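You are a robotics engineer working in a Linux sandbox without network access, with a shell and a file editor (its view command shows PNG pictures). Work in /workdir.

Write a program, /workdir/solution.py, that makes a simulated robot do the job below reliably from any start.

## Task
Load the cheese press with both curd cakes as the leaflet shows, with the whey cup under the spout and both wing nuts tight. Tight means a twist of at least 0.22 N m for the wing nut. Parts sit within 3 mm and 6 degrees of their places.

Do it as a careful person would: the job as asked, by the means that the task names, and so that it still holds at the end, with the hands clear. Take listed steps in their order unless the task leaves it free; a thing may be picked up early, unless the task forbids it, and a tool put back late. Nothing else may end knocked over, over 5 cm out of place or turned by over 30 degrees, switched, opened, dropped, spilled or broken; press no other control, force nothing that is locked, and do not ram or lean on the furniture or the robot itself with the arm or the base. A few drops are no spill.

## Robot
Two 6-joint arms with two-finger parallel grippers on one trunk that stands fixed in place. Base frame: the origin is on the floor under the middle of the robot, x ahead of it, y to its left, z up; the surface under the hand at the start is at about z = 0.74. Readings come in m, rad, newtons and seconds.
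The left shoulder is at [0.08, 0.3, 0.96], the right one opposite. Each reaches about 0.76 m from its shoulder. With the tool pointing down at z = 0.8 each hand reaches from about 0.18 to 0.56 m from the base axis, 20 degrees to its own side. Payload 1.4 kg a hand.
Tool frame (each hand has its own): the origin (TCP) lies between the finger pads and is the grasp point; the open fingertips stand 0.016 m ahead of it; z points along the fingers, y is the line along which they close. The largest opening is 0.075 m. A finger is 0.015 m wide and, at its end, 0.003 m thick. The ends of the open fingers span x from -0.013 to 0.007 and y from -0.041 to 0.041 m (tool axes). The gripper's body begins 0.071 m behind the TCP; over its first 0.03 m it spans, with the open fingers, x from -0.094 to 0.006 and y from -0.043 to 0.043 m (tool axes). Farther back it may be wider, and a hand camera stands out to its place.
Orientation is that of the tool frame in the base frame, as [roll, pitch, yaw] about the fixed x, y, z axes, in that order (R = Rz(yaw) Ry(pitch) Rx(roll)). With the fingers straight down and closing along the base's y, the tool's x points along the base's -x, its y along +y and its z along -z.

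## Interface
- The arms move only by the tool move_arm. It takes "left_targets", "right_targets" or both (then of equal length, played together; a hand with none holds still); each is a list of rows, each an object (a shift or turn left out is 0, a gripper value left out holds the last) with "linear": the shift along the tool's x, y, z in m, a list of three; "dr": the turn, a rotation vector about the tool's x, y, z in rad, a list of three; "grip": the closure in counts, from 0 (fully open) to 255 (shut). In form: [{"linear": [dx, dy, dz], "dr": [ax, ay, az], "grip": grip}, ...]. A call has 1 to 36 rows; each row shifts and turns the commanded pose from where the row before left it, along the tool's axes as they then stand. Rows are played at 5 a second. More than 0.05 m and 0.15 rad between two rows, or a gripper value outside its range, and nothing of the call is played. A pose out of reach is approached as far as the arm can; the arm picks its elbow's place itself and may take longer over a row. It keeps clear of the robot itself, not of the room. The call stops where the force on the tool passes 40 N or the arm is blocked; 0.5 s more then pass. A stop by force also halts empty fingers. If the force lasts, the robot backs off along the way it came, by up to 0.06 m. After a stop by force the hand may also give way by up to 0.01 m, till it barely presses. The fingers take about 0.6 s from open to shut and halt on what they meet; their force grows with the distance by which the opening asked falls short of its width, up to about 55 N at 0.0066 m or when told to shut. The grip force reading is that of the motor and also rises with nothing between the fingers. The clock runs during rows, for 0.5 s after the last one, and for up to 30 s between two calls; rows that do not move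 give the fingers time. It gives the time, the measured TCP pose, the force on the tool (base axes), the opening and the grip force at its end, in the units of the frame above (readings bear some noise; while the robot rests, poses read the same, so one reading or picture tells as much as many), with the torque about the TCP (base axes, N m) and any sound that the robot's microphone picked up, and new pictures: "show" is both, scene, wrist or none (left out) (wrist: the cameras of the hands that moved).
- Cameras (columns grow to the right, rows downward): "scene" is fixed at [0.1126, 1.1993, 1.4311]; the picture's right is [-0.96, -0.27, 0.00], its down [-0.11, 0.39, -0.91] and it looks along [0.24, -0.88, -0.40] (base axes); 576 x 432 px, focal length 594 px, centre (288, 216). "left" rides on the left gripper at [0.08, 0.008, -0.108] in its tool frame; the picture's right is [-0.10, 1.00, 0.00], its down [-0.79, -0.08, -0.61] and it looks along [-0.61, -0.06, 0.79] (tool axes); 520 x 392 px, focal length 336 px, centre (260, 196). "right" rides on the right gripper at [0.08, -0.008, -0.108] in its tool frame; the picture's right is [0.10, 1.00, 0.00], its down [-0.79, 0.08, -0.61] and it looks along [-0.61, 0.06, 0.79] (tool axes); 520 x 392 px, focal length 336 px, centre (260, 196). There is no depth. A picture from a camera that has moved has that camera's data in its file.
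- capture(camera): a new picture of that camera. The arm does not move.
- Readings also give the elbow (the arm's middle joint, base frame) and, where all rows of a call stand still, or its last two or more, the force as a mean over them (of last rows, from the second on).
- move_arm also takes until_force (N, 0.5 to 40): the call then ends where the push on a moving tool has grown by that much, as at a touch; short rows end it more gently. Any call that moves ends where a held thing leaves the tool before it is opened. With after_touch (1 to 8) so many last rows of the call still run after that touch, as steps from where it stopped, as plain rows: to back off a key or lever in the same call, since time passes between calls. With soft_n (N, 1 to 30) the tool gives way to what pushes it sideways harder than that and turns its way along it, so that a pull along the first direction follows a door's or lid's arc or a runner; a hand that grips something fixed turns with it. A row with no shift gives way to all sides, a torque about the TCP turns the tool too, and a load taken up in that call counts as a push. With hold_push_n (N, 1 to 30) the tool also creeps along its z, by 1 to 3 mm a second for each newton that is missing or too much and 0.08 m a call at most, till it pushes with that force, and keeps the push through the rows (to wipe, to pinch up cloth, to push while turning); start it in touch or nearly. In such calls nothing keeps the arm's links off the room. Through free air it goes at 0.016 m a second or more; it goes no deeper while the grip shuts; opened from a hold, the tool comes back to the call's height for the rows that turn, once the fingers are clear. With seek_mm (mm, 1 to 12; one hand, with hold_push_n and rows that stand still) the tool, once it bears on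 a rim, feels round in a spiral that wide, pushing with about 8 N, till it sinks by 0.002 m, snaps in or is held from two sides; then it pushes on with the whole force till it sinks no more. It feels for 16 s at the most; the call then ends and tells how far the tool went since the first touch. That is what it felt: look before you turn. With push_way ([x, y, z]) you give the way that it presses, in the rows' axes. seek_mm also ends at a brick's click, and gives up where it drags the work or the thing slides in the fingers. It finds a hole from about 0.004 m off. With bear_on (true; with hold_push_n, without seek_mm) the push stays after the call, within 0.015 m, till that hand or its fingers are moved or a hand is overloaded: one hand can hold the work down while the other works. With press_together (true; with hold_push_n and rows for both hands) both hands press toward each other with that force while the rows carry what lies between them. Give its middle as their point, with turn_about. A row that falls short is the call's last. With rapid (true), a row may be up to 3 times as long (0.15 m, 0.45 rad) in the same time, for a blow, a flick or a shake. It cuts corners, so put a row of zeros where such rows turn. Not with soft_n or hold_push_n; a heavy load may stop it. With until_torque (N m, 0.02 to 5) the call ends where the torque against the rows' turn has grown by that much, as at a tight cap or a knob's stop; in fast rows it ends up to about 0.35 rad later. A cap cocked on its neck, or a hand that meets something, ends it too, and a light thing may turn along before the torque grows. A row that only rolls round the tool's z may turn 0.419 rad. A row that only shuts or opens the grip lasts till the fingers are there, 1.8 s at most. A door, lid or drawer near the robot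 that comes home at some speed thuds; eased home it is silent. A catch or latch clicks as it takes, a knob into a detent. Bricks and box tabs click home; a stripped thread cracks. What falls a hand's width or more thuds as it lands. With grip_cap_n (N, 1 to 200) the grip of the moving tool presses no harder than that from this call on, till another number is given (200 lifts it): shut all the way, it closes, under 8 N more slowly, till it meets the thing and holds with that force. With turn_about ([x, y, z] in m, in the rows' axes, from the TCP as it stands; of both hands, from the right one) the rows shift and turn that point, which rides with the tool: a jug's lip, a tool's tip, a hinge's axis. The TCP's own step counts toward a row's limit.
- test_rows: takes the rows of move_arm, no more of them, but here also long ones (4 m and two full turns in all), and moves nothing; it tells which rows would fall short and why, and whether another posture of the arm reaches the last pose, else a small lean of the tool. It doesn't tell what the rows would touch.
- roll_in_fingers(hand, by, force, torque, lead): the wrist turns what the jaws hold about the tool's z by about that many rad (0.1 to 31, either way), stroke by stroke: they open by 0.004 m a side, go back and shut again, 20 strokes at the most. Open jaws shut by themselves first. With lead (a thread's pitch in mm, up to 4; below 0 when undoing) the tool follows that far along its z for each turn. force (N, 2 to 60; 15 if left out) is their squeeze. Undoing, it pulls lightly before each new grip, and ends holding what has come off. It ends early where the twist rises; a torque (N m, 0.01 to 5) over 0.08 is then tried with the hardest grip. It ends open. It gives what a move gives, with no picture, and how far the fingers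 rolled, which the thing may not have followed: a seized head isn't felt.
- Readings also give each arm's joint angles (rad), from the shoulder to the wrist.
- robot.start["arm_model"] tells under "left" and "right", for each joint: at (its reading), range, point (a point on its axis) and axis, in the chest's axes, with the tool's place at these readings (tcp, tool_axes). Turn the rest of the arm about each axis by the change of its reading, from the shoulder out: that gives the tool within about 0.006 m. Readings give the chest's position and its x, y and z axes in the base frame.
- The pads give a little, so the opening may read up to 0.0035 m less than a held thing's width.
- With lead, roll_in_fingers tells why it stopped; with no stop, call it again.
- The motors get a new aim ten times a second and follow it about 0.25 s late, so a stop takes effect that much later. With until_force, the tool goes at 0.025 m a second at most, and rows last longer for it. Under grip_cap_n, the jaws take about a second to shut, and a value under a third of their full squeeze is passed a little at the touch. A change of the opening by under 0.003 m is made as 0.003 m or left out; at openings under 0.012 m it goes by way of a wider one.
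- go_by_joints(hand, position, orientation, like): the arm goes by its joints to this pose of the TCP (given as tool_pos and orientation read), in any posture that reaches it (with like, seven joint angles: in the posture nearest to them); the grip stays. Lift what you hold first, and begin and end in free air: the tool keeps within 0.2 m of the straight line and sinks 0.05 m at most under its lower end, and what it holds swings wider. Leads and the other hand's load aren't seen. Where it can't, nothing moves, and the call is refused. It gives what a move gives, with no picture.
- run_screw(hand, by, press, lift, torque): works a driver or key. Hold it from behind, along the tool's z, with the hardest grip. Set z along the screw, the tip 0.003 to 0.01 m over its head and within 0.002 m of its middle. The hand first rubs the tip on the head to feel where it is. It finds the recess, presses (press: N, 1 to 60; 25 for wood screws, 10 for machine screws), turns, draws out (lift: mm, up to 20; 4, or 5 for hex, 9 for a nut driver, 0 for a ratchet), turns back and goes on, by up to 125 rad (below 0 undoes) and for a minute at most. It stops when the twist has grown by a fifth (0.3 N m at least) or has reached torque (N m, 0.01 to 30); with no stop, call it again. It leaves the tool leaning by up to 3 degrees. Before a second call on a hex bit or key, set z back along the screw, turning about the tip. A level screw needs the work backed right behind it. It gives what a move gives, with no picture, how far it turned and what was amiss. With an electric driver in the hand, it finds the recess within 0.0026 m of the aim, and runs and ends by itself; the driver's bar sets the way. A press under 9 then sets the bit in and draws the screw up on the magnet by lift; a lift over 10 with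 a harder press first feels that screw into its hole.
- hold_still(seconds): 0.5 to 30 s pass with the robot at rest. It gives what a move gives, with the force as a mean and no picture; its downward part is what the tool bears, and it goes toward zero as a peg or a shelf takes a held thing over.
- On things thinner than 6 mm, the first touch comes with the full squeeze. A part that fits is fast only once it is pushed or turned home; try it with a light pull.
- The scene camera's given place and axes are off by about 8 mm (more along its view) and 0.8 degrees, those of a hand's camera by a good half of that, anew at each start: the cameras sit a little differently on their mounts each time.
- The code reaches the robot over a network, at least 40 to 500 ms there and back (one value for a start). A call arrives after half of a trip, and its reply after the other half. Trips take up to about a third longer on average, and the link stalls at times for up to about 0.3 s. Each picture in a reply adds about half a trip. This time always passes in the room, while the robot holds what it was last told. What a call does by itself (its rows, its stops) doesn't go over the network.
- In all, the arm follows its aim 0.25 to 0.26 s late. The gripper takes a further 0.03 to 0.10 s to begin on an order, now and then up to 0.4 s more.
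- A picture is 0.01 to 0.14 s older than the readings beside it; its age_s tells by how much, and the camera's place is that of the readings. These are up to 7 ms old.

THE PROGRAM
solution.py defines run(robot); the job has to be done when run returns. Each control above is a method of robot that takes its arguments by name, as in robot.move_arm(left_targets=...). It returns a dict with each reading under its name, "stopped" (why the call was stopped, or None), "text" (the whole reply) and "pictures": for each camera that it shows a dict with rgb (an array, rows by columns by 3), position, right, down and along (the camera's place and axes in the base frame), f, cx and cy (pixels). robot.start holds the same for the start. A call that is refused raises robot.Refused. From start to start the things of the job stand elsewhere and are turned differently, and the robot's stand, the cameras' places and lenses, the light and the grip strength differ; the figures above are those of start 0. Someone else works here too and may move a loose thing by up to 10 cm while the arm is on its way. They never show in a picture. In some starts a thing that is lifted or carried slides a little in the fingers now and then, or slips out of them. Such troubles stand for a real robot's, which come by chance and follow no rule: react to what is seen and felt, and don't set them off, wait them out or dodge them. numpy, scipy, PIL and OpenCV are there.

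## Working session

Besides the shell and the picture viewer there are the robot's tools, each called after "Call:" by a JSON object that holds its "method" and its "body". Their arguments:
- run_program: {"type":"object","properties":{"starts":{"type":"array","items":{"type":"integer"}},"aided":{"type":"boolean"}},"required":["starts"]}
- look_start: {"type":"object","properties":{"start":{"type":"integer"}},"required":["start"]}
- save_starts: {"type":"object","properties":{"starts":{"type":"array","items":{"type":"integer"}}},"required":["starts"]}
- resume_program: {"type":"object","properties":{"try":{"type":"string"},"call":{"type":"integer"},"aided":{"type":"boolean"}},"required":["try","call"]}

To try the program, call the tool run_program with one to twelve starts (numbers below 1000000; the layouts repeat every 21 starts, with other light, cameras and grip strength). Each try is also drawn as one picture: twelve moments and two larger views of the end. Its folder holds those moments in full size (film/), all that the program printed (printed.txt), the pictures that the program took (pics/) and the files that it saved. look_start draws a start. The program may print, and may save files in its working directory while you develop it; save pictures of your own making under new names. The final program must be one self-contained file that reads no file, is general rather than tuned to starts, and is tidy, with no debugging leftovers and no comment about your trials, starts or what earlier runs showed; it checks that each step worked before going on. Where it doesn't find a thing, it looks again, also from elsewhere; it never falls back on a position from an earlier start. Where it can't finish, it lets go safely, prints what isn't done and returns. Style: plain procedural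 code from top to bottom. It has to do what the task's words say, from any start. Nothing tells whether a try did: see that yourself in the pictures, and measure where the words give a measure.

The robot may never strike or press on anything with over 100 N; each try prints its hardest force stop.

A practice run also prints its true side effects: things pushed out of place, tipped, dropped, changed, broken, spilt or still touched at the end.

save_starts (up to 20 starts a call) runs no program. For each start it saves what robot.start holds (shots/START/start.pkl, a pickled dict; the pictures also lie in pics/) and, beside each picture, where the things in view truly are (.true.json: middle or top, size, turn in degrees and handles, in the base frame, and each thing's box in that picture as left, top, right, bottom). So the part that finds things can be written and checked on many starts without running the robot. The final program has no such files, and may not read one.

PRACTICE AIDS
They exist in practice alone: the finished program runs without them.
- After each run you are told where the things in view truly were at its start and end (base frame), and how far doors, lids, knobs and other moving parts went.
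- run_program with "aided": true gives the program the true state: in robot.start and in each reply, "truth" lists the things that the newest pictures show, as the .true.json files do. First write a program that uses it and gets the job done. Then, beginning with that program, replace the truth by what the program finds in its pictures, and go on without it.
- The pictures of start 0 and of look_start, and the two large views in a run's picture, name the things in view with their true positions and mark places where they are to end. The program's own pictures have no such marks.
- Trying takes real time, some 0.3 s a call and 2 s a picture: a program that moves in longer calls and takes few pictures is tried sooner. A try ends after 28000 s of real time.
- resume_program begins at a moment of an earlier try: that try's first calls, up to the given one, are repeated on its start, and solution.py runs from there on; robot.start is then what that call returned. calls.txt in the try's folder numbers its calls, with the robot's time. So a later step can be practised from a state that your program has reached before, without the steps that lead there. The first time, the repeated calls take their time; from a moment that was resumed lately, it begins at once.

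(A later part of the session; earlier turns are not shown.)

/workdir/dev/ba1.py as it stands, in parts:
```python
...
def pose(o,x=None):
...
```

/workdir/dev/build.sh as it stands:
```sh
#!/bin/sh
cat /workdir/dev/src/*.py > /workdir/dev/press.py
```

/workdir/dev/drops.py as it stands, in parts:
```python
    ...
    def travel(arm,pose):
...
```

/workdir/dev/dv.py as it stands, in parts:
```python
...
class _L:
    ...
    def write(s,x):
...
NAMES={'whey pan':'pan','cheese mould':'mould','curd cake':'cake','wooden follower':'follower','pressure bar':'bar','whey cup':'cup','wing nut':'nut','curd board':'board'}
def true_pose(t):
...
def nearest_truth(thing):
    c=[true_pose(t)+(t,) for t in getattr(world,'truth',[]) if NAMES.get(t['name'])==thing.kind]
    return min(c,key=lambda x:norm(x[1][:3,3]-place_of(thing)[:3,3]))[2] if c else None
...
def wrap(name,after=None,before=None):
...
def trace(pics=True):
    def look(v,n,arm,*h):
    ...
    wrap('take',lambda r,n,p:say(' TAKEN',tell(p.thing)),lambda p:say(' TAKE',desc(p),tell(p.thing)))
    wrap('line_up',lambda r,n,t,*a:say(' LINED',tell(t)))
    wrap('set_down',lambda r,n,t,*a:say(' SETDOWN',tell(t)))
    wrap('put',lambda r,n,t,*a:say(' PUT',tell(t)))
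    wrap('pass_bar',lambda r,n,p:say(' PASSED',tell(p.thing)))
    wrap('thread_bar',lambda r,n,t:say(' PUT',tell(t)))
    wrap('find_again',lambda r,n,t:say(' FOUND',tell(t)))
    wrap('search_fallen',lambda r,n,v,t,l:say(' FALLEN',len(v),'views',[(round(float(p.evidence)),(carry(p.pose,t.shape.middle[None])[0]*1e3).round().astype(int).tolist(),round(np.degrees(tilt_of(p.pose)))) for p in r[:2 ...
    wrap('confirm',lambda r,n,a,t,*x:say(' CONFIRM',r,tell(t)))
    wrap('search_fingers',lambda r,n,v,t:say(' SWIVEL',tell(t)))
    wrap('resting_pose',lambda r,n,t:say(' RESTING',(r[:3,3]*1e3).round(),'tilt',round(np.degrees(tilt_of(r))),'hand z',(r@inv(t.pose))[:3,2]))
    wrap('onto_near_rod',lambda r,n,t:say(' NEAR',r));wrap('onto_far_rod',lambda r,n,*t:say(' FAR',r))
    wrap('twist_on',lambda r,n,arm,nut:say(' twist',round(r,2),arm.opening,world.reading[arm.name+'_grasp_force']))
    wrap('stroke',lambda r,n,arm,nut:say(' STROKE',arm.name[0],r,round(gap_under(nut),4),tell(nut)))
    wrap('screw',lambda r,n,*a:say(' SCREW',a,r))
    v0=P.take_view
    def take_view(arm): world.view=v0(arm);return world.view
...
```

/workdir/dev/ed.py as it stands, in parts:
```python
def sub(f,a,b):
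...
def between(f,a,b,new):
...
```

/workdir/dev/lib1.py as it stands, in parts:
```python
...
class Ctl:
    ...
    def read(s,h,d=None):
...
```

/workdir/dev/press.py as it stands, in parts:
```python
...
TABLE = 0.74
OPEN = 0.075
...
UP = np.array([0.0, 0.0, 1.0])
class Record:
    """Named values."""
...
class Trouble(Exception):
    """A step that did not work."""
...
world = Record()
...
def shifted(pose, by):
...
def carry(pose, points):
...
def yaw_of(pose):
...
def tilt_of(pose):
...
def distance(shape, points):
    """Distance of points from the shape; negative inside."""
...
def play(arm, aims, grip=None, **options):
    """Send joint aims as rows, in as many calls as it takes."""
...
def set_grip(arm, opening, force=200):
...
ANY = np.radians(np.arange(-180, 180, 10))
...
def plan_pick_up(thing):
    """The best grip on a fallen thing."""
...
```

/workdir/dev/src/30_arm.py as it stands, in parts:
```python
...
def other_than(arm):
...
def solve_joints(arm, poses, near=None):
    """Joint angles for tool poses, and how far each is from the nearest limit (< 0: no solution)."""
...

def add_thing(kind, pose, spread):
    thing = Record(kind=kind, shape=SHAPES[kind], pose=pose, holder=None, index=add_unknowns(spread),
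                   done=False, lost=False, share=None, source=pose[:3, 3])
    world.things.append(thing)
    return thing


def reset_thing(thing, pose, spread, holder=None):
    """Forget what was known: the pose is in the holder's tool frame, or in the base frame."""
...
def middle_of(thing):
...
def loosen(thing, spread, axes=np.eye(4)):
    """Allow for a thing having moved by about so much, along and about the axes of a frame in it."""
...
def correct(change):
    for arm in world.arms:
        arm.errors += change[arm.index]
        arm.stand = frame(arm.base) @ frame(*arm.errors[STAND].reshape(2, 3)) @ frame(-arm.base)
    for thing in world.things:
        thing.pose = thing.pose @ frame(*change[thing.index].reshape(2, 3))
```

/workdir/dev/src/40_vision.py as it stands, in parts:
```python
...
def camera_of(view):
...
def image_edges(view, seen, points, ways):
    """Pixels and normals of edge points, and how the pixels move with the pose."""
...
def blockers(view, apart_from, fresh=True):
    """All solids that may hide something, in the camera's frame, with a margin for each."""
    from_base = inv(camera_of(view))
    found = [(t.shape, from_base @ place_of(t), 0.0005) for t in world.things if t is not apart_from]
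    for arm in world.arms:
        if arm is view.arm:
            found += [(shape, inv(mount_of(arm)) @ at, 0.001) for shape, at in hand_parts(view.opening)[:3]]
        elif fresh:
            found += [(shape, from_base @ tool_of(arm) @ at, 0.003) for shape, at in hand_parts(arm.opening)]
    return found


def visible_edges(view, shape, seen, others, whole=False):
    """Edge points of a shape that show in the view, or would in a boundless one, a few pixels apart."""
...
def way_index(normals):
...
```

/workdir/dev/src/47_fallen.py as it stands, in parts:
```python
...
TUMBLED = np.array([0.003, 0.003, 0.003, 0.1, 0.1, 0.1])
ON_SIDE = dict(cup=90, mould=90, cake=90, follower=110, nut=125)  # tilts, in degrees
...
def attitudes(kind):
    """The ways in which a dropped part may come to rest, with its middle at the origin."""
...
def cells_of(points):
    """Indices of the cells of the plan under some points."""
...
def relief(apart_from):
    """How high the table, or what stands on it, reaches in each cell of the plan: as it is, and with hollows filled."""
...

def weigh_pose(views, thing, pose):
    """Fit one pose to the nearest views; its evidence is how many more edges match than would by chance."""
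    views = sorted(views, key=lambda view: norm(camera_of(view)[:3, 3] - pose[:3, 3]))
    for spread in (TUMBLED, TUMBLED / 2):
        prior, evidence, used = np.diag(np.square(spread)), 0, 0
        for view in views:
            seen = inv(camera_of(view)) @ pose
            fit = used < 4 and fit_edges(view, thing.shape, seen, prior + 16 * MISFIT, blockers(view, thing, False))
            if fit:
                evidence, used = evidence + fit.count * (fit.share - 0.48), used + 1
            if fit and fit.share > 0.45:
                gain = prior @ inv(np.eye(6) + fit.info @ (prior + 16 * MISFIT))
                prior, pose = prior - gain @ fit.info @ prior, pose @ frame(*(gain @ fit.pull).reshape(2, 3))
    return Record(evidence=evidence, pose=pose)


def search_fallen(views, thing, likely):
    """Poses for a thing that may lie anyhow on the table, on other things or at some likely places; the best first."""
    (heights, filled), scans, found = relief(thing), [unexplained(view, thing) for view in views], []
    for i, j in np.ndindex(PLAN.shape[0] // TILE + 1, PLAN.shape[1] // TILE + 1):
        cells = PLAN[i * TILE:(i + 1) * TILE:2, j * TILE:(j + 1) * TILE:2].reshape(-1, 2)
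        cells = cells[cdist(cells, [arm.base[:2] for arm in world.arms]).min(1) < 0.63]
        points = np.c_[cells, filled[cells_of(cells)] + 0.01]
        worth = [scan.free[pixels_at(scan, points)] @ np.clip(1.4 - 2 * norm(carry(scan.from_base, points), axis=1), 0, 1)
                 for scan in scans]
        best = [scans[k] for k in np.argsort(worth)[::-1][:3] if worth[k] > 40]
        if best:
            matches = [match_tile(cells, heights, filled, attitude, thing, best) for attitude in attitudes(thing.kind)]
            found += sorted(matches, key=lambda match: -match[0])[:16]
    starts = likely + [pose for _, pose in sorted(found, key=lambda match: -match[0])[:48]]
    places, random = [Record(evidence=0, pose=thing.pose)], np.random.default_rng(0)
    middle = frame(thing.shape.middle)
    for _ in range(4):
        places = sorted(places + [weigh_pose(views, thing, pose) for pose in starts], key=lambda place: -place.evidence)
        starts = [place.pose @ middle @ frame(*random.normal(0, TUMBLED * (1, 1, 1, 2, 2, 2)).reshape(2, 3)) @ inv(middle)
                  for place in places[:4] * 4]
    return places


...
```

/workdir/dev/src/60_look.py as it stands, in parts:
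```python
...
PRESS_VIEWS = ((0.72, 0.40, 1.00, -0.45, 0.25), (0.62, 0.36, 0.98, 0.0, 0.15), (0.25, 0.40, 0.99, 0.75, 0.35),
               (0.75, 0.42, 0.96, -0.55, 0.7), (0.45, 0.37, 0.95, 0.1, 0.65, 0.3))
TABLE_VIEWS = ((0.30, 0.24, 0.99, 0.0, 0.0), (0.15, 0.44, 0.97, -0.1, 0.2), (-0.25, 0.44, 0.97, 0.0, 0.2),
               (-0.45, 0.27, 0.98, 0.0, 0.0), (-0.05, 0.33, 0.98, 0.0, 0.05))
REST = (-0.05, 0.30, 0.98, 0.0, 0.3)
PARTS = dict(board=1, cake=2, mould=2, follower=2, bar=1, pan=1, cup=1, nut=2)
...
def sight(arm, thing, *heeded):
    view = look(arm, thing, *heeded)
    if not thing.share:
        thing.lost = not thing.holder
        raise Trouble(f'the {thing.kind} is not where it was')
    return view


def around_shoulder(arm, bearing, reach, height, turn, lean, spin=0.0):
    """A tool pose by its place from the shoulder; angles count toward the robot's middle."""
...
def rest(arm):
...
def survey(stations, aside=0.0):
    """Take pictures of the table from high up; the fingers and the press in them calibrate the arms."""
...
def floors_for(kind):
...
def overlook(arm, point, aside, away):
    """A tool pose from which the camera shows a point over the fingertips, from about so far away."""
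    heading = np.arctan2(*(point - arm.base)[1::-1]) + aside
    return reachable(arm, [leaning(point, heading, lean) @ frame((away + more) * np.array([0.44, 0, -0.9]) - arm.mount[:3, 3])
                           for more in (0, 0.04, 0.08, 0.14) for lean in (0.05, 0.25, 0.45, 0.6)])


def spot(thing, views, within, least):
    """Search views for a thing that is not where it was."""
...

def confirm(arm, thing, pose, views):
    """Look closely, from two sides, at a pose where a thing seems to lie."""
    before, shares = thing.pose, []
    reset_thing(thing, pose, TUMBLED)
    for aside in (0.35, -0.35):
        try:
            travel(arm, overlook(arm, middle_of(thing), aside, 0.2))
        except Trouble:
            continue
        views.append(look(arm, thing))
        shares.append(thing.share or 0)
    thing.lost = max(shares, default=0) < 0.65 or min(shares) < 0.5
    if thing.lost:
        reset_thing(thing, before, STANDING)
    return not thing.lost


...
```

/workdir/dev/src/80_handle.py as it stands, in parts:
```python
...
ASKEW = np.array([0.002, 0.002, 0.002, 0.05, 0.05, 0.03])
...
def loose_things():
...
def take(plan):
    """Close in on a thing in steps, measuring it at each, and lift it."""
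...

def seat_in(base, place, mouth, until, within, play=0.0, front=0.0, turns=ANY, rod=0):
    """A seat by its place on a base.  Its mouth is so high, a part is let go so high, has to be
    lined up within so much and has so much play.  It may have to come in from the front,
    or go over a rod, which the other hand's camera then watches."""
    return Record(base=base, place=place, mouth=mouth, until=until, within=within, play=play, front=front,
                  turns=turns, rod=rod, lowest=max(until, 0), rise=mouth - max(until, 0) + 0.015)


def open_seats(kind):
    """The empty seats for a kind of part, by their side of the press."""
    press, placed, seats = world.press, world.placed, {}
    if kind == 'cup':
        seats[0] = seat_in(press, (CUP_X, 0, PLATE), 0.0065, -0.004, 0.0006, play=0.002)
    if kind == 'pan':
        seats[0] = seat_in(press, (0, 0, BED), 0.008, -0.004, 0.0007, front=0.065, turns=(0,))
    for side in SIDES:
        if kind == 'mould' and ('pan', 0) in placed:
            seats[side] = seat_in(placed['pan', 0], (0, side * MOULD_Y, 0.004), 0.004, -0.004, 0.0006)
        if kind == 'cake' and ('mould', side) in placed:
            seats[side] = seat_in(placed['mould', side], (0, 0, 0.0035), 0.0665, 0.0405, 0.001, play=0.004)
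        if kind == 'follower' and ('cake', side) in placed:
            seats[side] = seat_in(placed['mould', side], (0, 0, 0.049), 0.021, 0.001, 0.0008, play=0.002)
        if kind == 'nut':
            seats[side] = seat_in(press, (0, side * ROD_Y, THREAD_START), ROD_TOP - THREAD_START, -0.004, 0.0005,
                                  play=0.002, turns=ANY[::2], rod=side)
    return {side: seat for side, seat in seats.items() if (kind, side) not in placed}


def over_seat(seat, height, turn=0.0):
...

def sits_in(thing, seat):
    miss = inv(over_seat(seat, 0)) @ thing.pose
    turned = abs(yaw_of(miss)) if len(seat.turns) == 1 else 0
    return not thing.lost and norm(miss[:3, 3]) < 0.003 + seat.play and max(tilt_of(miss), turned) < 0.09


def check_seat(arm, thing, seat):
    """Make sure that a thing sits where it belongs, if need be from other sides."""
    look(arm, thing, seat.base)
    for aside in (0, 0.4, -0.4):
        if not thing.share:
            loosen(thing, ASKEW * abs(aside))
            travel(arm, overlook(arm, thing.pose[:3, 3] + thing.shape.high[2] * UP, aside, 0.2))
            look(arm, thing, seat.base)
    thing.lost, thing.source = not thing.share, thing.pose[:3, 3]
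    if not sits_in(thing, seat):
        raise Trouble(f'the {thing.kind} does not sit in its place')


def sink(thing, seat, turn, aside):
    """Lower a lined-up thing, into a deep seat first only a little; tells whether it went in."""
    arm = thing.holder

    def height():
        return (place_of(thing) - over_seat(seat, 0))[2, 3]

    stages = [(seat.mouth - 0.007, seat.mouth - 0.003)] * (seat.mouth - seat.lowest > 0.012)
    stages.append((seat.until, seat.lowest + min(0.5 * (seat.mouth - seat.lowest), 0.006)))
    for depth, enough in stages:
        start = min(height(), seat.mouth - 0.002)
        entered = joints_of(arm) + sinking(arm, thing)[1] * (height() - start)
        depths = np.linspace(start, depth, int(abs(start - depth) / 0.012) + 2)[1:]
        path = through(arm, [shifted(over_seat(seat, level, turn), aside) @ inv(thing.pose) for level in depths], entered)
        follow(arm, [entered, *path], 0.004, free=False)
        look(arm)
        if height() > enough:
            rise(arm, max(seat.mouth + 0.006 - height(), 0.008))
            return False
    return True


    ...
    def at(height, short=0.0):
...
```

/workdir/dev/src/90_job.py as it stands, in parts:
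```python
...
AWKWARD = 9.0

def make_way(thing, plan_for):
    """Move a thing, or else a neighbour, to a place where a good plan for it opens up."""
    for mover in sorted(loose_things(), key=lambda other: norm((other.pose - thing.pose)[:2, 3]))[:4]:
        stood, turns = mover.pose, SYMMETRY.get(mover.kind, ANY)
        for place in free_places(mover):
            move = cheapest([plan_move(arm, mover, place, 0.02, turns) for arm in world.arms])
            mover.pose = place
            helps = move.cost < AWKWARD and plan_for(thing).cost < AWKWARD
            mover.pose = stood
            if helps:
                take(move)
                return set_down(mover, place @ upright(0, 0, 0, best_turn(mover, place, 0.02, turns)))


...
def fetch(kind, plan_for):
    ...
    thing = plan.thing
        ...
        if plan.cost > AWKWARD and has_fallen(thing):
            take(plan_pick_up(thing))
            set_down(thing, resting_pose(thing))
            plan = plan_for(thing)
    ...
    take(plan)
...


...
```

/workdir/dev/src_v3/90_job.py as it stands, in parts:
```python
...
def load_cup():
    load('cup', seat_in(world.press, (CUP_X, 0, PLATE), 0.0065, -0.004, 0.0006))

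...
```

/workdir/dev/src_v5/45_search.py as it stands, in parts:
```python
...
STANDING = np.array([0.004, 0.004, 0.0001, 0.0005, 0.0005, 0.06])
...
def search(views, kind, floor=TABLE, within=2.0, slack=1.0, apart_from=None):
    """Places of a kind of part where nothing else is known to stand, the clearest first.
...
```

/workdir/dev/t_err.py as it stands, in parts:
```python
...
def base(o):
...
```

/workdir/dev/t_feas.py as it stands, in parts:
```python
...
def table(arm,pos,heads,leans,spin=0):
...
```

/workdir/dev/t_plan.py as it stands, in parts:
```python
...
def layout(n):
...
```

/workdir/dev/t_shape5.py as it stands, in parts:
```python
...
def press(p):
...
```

View /workdir/m.png

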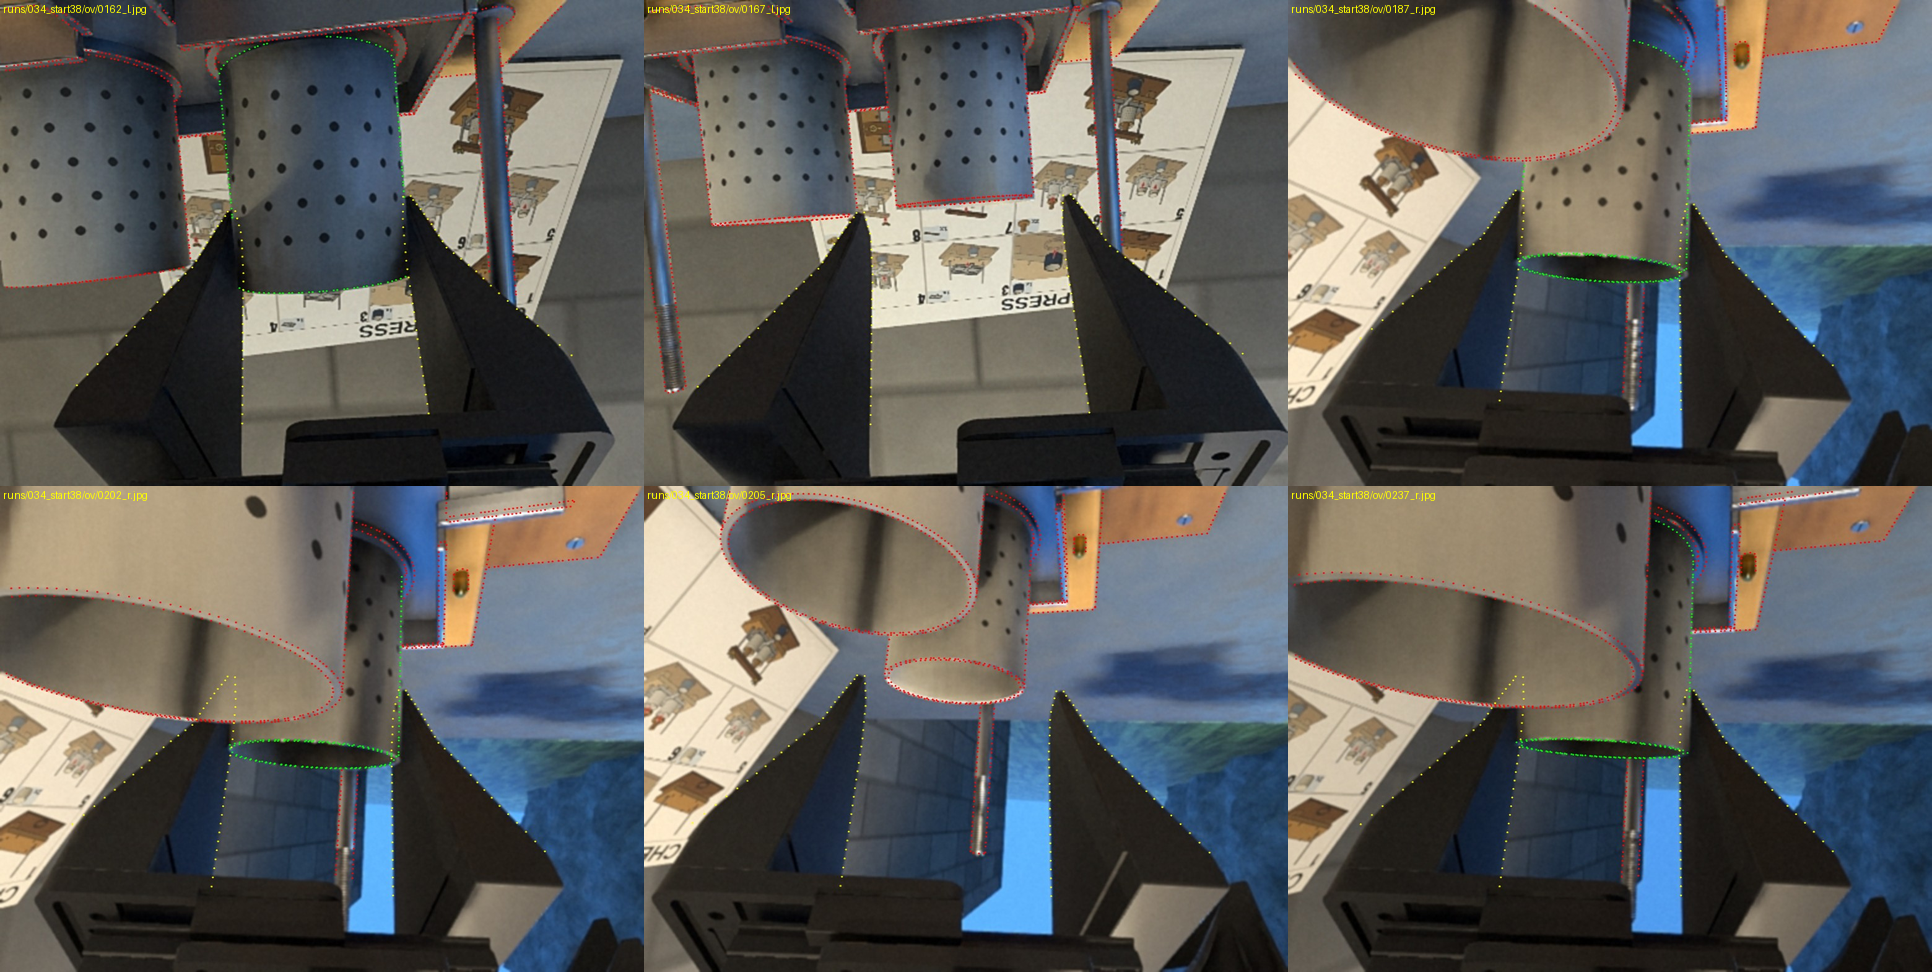

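```bash
cd /workdir/dev; python3 - <<'EOF'
from ed import *
sub('30_arm.py','''def add_thing(kind, pose, spread):''','''def known_things(apart_from):
    """The things whose places are known and which no hand holds."""
    return [thing for thing in world.things if thing is not apart_from and not thing.lost and not thing.holder]


def add_thing(kind, pose, spread):''')
sub('40_vision.py',"for t in world.things if t is not apart_from]","for t in world.things if t is not apart_from and not t.lost]")
sub('45_search.py','''    for thing in world.things:
        if thing is not apart_from and not thing.holder:
            local = carry(inv(thing.pose), cells)
            inside = ((local > thing.shape.low - (0.006, 0.006, 0)) & (local < thing.shape.high + (0.006, 0.006, 0))).all(1)
            allowed[inside.reshape(allowed.shape)] = 0
''','''    for thing in known_things(apart_from):
        local, margin = carry(inv(thing.pose), cells), (0.006, 0.006, 0)
        inside = ((local > thing.shape.low - margin) & (local < thing.shape.high + margin)).all(1)
        allowed[inside.reshape(allowed.shape)] = 0
''')
f='47_fallen.py'
sub(f,'''    for thing in world.things:
        if thing is not apart_from and not thing.holder:
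            points = carry(thing.pose, np.vstack([thing.shape.skin, thing.shape.points]))
            np.maximum.at(heights, cells_of(points), points[:, 2])
''','''    for thing in known_things(apart_from):
        points = carry(thing.pose, np.vstack([thing.shape.skin, thing.shape.points]))
        np.maximum.at(heights, cells_of(points), points[:, 2])
''')
sub(f,'''    for thing in world.things:
        if thing is not apart_from and not thing.holder:
            seen = inv(camera_of(view)) @ thing.pose
            points, ways = visible_edges(view, thing.shape, seen, blockers(view, thing, False))
            pixels, normals, _ = image_edges(view, seen, points, ways)
            known[(way_index(normals), *np.round(pixels).astype(int).T[::-1])] = 1
''','''    for thing in known_things(apart_from):
        seen = inv(camera_of(view)) @ thing.pose
        points, ways = visible_edges(view, thing.shape, seen, blockers(view, thing, False))
        pixels, normals, _ = image_edges(view, seen, points, ways)
        known[(way_index(normals), *np.round(pixels).astype(int).T[::-1])] = 1
''')
sub(f,'''def weigh_pose(views, thing, pose):''','''def within_reach(points):
    return cdist(points[:, :2], [arm.base[:2] for arm in world.arms]).min(1) < 0.65


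def gap_to_others(thing, pose):
    points = carry(pose, thing.shape.skin)
    return min(distance(other.shape, carry(inv(other.pose), points)).min() for other in known_things(thing))


def can_rest(thing, pose):
    """Whether a thing could stay in a pose within reach: against others, or else flat on the table."""
    gap, height = gap_to_others(thing, pose), carry(pose, thing.shape.skin)[:, 2].min() - TABLE
    flat = np.abs(np.degrees(tilt_of(pose)) - (0, 90, ON_SIDE.get(thing.kind, 0), 180)).min() < 12 and height < 0.007
    return min(gap, height) > -0.007 and (flat or gap < 0.005) and within_reach(pose[None, :3, 3])[0]


def weigh_pose(views, thing, pose):''')
sub(f,"    return Record(evidence=evidence, pose=pose)\n","    return Record(evidence=evidence if evidence < 0 or can_rest(thing, pose) else evidence / 3, pose=pose)\n")
sub(f,"        cells = cells[cdist(cells, [arm.base[:2] for arm in world.arms]).min(1) < 0.63]\n","        cells = cells[within_reach(cells)]\n")

f='60_look.py'
sub(f,"""    if not thing.share:
        thing.lost = not thing.holder
        raise""","""    thing.lost = not thing.share and not thing.holder
    if not thing.share:
        raise""")
sub(f,"np.array([0.44, 0, -0.9])","np.array([0.38, 0, -0.925])")
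sub(f,"REST = (","SIDE_VIEWS = ((0.1, 0.26, 1.0, 1.2, 0.0), (0.1, 0.26, 1.0, -1.2, 0.0))\nREST = (")
between(f,'def confirm(',None,'''def look_over(thing, point, aside, away, views):
    """Add a view of a point, if an arm gets there, and follow up neighbours that have been pushed."""
    arm = world.arms[int(point[1] < 0)]
    rest(other_than(arm))
    if arm.opening < OPEN - 0.004:
        set_grip(arm, OPEN)
    try:
        travel(arm, overlook(arm, point, aside, away))
    except Trouble:
        return False
    views.append(look(arm, thing))
    for other in loose_things():
        if other is not thing and other.share == 0:
            other.lost = not spot(other, views, 0.2, 0.7)
    return True


def confirm(thing, pose, views):
    """Look closely, from several sides, at a pose in which a thing seems to lie."""
    before, shares = thing.pose, []
    reset_thing(thing, pose, TUMBLED)
    thing.lost = False
    for aside in (0.4, -0.4, 0.9, -0.9, 0):
        if len(shares) < 2 and look_over(thing, middle_of(thing), aside, 0.2, views) and thing.share is not None:
            shares.append(thing.share)
    thing.lost = max(shares, default=0) < 0.65 or min(shares) < 0.5 or not can_rest(thing, thing.pose)
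    if thing.lost:
        reset_thing(thing, before, STANDING)
    return not thing.lost


def stands_free(thing):
    return gap_to_others(thing, shifted(thing.pose, 0.004 * UP)) > 0.002


def spot_fallen(thing, views):
    """Search views for a thing that may have toppled, or dropped onto the press."""
    likely = [place.pose for floor in floors_for(thing.kind) for place in search(views, thing.kind, floor, apart_from=thing)[:2]]
    for seat in open_seats(thing.kind).values():
        likely.append(over_seat(seat, 0))
        if seat.base.kind == 'mould':
            likely += [shifted(attitude, over_seat(seat, seat.mouth + thing.shape.middle[2] / 2)[:3, 3])
                       for attitude in attitudes(thing.kind) if tilt_of(attitude) < 1.2]
    places = search_fallen(views, thing, likely)
    for _ in range(3):
        if places[0].evidence > 12 and confirm(thing, places[0].pose, views):
            return True
        others = [place for place in places if norm((place.pose - places[0].pose)[:3, 3]) > 0.02]
        places = [weigh_pose(views, thing, place.pose) for place in places[:12] + others[:12]]
        places.sort(key=lambda place: -place.evidence)
    return False


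def find_again(thing):
    """Look for a thing over its last place and the way it came, then around these, then all over the table."""
    last, first, views = thing.pose[:3, 3], thing.source, []
    middle, heights = (last + first) / 2, relief(thing)[1]
    stations = [(last, 0), (middle, 0.8), (first, -0.8), (last + (0.12, 0, 0), -0.3), (middle + (-0.1, 0, 0), 0.3),
                (middle + (0, 0.13, 0), 0.9), (middle + (0, -0.13, 0), -0.9)]
    for count, (point, aside) in enumerate(stations):
        if look_over(thing, np.r_[point[:2], heights[cells_of(point)]], aside, 0.3 + 0.01 * count, views):
            seen = (thing.share or 0) > 0.7 or spot(thing, views, norm((last - first)[:2]) + 0.16 + 0.04 * count, 0.64)
            thing.lost = not seen
            if seen and (stands_free(thing) or confirm(thing, thing.pose, views)):
                return
        if count in (2, 6) and views and spot_fallen(thing, views):
            return
    for arm in world.arms:
        rest(arm)
    views += survey(PRESS_VIEWS + TABLE_VIEWS + SIDE_VIEWS)
    if not spot(thing, views, 2.0, 0.6) and not spot_fallen(thing, views):
        raise Trouble(f'the {thing.kind} cannot be found')


''')

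f='80_handle.py'
sub(f,'''def seat_in(base, place, mouth, until, within, play=0.0, front=0.0, turns=ANY, rod=0):
    """A seat by its place on a base.  Its mouth is so high, a part is let go so high, has to be
    lined up within so much and has so much play.  It may have to come in from the front,
    or go over a rod, which the other hand's camera then watches."""
    return Record(base=base, place=place, mouth=mouth, until=until, within=within, play=play, front=front,
''','''def seat_in(base, place, mouth, until, within, play=0.002, tilt=0.09, front=0.0, turns=ANY, rod=0):
    """A seat by its place on a base.  Its mouth is so high, a part is let go so high, has to be
    lined up within so much and may show so much play and tilt.  It may have to come in from
    the front, or go over a rod, which the other hand's camera then watches."""
    return Record(base=base, place=place, mouth=mouth, until=until, within=within, play=play, tilt=tilt, front=front,
''')
sub(f,"0.0065, -0.004, 0.0006, play=0.002)","0.0065, -0.004, 0.0006)")
sub(f,"0.008, -0.004, 0.0007, front=0.065,","0.008, -0.004, 0.0007, play=0.0007, tilt=0.04, front=0.065,")
sub(f,"0.004, -0.004, 0.0006)","0.004, -0.004, 0.0006, play=0.001, tilt=0.055)")
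sub(f,"0.021, 0.001, 0.0008, play=0.002)","0.021, 0.001, 0.0008)")
sub(f,"play=0.002, turns=ANY[::2], rod=side)","turns=ANY[::2], rod=side)")
between(f,'def sits_in(','def sink(','''def sits_in(thing, seat):
    miss = inv(over_seat(seat, 0)) @ thing.pose
    turned = abs(yaw_of(miss)) if len(seat.turns) == 1 else 0
    near = max(norm(miss[:2, 3]), abs(miss[2, 3])) < 0.003 + seat.play
    return near and tilt_of(miss) < seat.tilt and turned < 0.09 and not thing.lost


def check_seat(arm, thing, seat):
    """Make sure that a thing sits where it belongs, if need be from other sides."""
    look(arm, thing, seat.base)
    for aside in (0, 0.4, -0.4):
        if not thing.share or not sits_in(thing, seat):
            loosen(thing, ASKEW * (abs(aside) + 0.2))
            travel(arm, overlook(arm, thing.pose[:3, 3] + thing.shape.high[2] * UP, aside, 0.2))
            look(arm, thing, seat.base)
    thing.lost, thing.source = not thing.share, thing.pose[:3, 3]
    if not sits_in(thing, seat):
        raise Trouble(f'the {thing.kind} does not sit in its place')


''')
f='90_job.py'
sub(f,'''def make_way(thing, plan_for):
    """Move a thing, or else a neighbour, to a place where a good plan for it opens up."""''','''def make_way(thing, plan_for, limit):
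    """Move a thing, or else a neighbour, to a place where a plan for it opens up that costs less than a limit."""''')
sub(f,"plan_for(thing).cost < AWKWARD\n            mover","plan_for(thing).cost < limit\n            mover")
sub(f,"""            take(plan_pick_up(thing))
""","""            if plan_pick_up(thing).cost > 4 * AWKWARD:
                make_way(thing, plan_pick_up, 3 * AWKWARD)
            take(plan_pick_up(thing))
""")
sub(f,"        make_way(thing, plan_for)\n","        make_way(thing, plan_for, AWKWARD)\n")
sub(f,"            for thing in world.things:\n                if thing.lost and","            for thing in 2 * world.things:\n                if thing.lost and")
s=open('dv.py').read().replace("wrap('confirm',lambda r,n,a,t,*x:","wrap('confirm',lambda r,n,t,*x:")
s=s.replace("""    c=[true_pose(t)+(t,) for t in getattr(world,'truth',[]) if NAMES.get(t['name'])==thing.kind]""","""    c=[true_pose(t)+(t,) for t in getattr(world,'truth',[]) if NAMES.get(t['name'])==thing.kind]""")
open('dv.py','w').write(s)
EOF
cd ..; sh dev/build.sh; cat > dev/t_views.py <<'EOF'
from t_plan import *
layout(0)
for arm in world.arms:
    print([round(float(solve_joints(arm,around_shoulder(arm,*s))[1][0]),2) for s in SIDE_VIEWS])
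arm=world.arms[0]
for p in ((0.3,0.05),(0.3,0.3),(0.45,0.15),(0.54,0.05),(0.6,0.3),(0.5,0.48),(0.66,0.2)):
    out=[]
    for aside in (0,.4,-.4,.8,-.8,.9,-.9):
        for away in (0.2,0.33):
            o=overlook(arm,np.r_[p,0.76],aside,away);out.append('%d'%np.degrees(np.arccos(-o[2,2])) if solve_joints(arm,o)[1][0]>0 else '--')
        out.append('|')
    print(p,*out)
EOF
cd dev; python3 t_views.py
```

```text
[0.08, 0.08]
[0.08, 0.08]
(0.3, 0.05) 2 2 | 2 2 | 2 2 | 2 2 | 2 2 | 2 2 | 2 2 |
(0.3, 0.3) 2 2 | 2 2 | 2 2 | 2 2 | 14 2 | 2 2 | 2 2 |
(0.45, 0.15) 14 2 | 14 2 | 14 2 | 14 2 | 14 2 | 2 2 | 2 2 |
(0.54, 0.05) 25 14 | 34 14 | 34 14 | 34 25 | 25 14 | 25 25 | 14 14 |
(0.6, 0.3) 14 14 | 14 14 | 14 14 | 25 25 | 14 14 | 25 25 | 14 14 |
(0.5, 0.48) 2 14 | 2 14 | 2 2 | 2 14 | 2 14 | 2 14 | 2 14 |
(0.66, 0.2) 25 25 | 34 25 | 25 25 | 34 34 | 34 25 | 34 34 | 34 34 |
```

```bash
cd /workdir && sh dev/build.sh && wc -l dev/src/*.py dev/press.py && cat solution.py && cp solution.py dev/wrap_drops.py && cp -r dev/src dev/src_v6 && ls; ls runs | tail -5
```

```text
    97 dev/src/10_head.py
   126 dev/src/20_shapes.py
    67 dev/src/25_parts.py
   221 dev/src/30_arm.py
   247 dev/src/40_vision.py
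   124 dev/src/45_search.py
   149 dev/src/47_fallen.py
   217 dev/src/50_motion.py
   188 dev/src/60_look.py
   146 dev/src/70_plan.py
   226 dev/src/80_handle.py
   129 dev/src/84_bar.py
   149 dev/src/86_nuts.py
   143 dev/src/90_job.py
  2229 dev/press.py
  4458 total
import sys; sys.path.insert(0,'/workdir/dev')
from drops import *
PLANS={42:dict(mould=[(0.3,0.9)],nut=[(0.3,0.8)]),43:dict(cup=[(0.4,0.9)],cake=[(0.97,0)],nut=[(0.5,0)]),44:dict(follower=[(0.3,0.9)],cake=[(0.3,0.9)],pan=[(0.5,0)])}
def run(robot):
    n=start_number()
    if n in PLANS: inject(PLANS[n],n)
    go(robot,[])
dev
m.png
pics
runs
shots
solution.py
start0
034_start39
034_start40
034_start42
034_start43
034_start44
```

```bash
cd /workdir && cat dev/src/10_head.py dev/src/90_job.py
```

```text
"""Load the cheese press: cup, pan, moulds, cakes, followers, bar and wing nuts.

The hand cameras do all the measuring.  The edges of simple solid models are fitted to each
picture, and one Kalman filter keeps the places of the parts together with the errors of the
arms and of the camera mounts.  Units are metres, radians and newtons.
"""
import heapq

import cv2
import numpy as np
from numpy.linalg import inv, norm
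from scipy.spatial import ConvexHull
from scipy.spatial.distance import cdist
from scipy.spatial.transform import Rotation

TABLE = 0.74
OPEN = 0.075
JOINTS = [0, 1, 3, 4, 5, 6]
UP = np.array([0.0, 0.0, 1.0])


class Record:
    """Named values."""

    def __init__(self, **values):
        vars(self).update(values)


class Trouble(Exception):
    """A step that did not work."""


class Slipped(Trouble):
    """What the hand held has left it."""


world = Record()


# ---------------------------------------------------------------- rigid motions

def frame(position=(0, 0, 0), turn=(0, 0, 0)):
    pose = np.eye(4)
    pose[:3, :3] = Rotation.from_rotvec(turn).as_matrix()
    pose[:3, 3] = position
    return pose


def upright(x, y, z, yaw=0.0):
    return frame((x, y, z), (0, 0, yaw))


def leaning(position, heading, lean, spin=0.0):
    """Tool pose whose fingers lean from straight down toward the heading."""
    return (frame(position, (0, 0, heading)) @ frame(turn=(0, np.pi - lean, 0))
            @ frame(turn=(0, 0, spin)))


def shifted(pose, by):
    pose = np.array(pose)
    pose[..., :3, 3] += by
    return pose


def carry(pose, points):
    return points @ np.swapaxes(pose[..., :3, :3], -1, -2) + pose[..., None, :3, 3]


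def turn_of(matrix):
    return Rotation.from_matrix(matrix[..., :3, :3]).as_rotvec()


def yaw_of(pose):
    return np.arctan2(pose[1, 0], pose[0, 0])


def tilt_of(pose):
    return np.arccos(np.clip(pose[..., 2, 2], -1, 1))


def wrapped(angle, period=2 * np.pi):
    return (angle + period / 2) % period - period / 2


def unit(vectors):
    return vectors / np.maximum(norm(vectors, axis=-1, keepdims=True), 1e-12)


def cross_matrix(v):
    return np.cross(np.eye(3), v)


def adjoint(pose):
    rot = pose[:3, :3]
    return np.block([[rot, cross_matrix(pose[:3, 3]) @ rot], [np.zeros((3, 3)), rot]])


# ---------------------------------------------------------------- the job

SYMMETRY = dict(pan=(0,), bar=(0, np.pi), nut=(0, np.pi))
AWKWARD = 9.0


def make_way(thing, plan_for, limit):
    """Move a thing, or else a neighbour, to a place where a plan for it opens up that costs less than a limit."""
    for mover in sorted(loose_things(), key=lambda other: norm((other.pose - thing.pose)[:2, 3]))[:4]:
        stood, turns = mover.pose, SYMMETRY.get(mover.kind, ANY)
        for place in free_places(mover):
            move = cheapest([plan_move(arm, mover, place, 0.02, turns) for arm in world.arms])
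            mover.pose = place
            helps = move.cost < AWKWARD and plan_for(thing).cost < limit
            mover.pose = stood
            if helps:
                take(move)
                return set_down(mover, place @ upright(0, 0, 0, best_turn(mover, place, 0.02, turns)))


def has_fallen(thing):
    return tilt_of(thing.pose) > 0.15 or thing.pose[2, 3] > TABLE + 0.02 or distance(PRESS, on_press(thing)[None, :3, 3]) < 0.008


def fetch(kind, plan_for):
    """Take the part of a kind that is easiest to bring to its place, but first one that has fallen."""
    parts = [thing for thing in loose_things() if thing.kind == kind]
    plan = cheapest([plan_for(thing) for thing in list(filter(has_fallen, parts)) or parts])
    thing = plan.thing
    for _ in range(3):
        if plan.cost > AWKWARD and has_fallen(thing):
            if plan_pick_up(thing).cost > 4 * AWKWARD:
                make_way(thing, plan_pick_up, 3 * AWKWARD)
            take(plan_pick_up(thing))
            set_down(thing, resting_pose(thing))
            plan = plan_for(thing)
    if plan.cost > AWKWARD:
        make_way(thing, plan_for, AWKWARD)
        plan = plan_for(thing)
    take(plan)
    return plan


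def note_seated(kind):
    """Count as done the parts of a kind that are seen to sit in their seats."""
    for side, seat in open_seats(kind).items():
        for thing in loose_things():
            if thing.kind == kind and sits_in(thing, seat):
                world.placed[kind, side], thing.done = thing, True


def load(kind, side):
    note_seated(kind)
    seat = open_seats(kind).get(side)
    if seat:
        goal, arms = over_seat(seat, seat.lowest), [arm for arm in world.arms if arm.side != -seat.rod]
        plan = fetch(kind, lambda part: cheapest([plan_move(arm, part, goal, seat.rise, seat.turns) for arm in arms]))
        put(plan.thing, seat)
        note_seated(kind)


def load_bar():
    bar = all_of('bar')[0]
    if not bar.holder:
        pass_bar(fetch('bar', lambda part: cheapest([plan_bar(part, arm) for arm in world.arms])))
    thread_bar(bar)
    bar.done = True


STEPS = [('finding the parts', find_parts), ('the cup', load, 'cup', 0), ('the pan', load, 'pan', 0),
         ('the right mould', load, 'mould', -1), ('the left mould', load, 'mould', 1),
         ('the left cake', load, 'cake', 1), ('the right cake', load, 'cake', -1),
         ('the left follower', load, 'follower', 1), ('the right follower', load, 'follower', -1),
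         ('the bar', load_bar), ('the right nut', load, 'nut', -1), ('the left nut', load, 'nut', 1),
         ('tightening the nuts', tighten_nuts)]


def still_holds(arm):
    """Feel whether a hand has its part; one that is gone counts as lost."""
    thing = arm.held
    if thing:
        set_grip(arm, 0, arm.way.force)
    if thing and arm.opening < 0.6 * arm.way.width:
        hand_over(thing, None)
        reset_thing(thing, upright(*thing.pose[:2, 3], TABLE, yaw_of(thing.pose)), STANDING)
        thing.lost = True
    return arm.held is not None


def empty_hands(keep_bar):
    """After a mishap: open and draw back, note what has dropped, and put down what is still held."""
    for arm in sorted(world.arms, key=lambda arm: arm.held is not None):
        if still_holds(arm):
            thing = arm.held
            rise(arm, 0.045)
            view = look(arm, thing)
            if not thing.share:
                search_fingers(view, thing)
            if not (keep_bar and arm.way.width == FLAT.width):
                rest(other_than(arm))
                set_down(thing, resting_pose(thing))
        elif clearance(tool_of(arm)[None], moving_skin(arm), obstacles(arm))[0] < 0.02:
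            set_grip(arm, max(arm.opening, 0.06))
            draw_back(arm)


def insist(step, *arguments):
    """Do a step; after a mishap, sort things out and do it again.  Tells whether it got done."""
    for attempt in range(6):
        try:
            if attempt:
                empty_hands(step is load_bar)
            for thing in 2 * world.things:
                if thing.lost and step is not withdraw:
                    find_again(thing)
            step(*arguments)
            return True
        except (Trouble, world.robot.Refused) as trouble:
            print(f'Mishap: {trouble}.')
    return False


def withdraw():
    empty_hands(False)
    for arm in world.arms:
        rest(arm)


def begin(robot):
    world.robot, world.reading, world.cov = robot, robot.start, np.zeros((0, 0))
    world.things, world.press, world.placed = [], None, {}
    world.arms = [make_arm('left', 1), make_arm('right', -1)]
    correct(np.zeros(len(world.cov)))
    take_reading(robot.start)


def run(robot):
    begin(robot)
    steps = list(STEPS)
    while steps and insist(*steps[0][1:]):
        steps.pop(0)
    insist(withdraw)
    print('Not done: ' + ', '.join(step[0] for step in steps) + '.' if steps else 'The press is loaded and both nuts are tight.')
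```

```bash
cd /workdir && cp dev/press.py solution.py && python3 -c "import solution"
```

```text
(no output)
```

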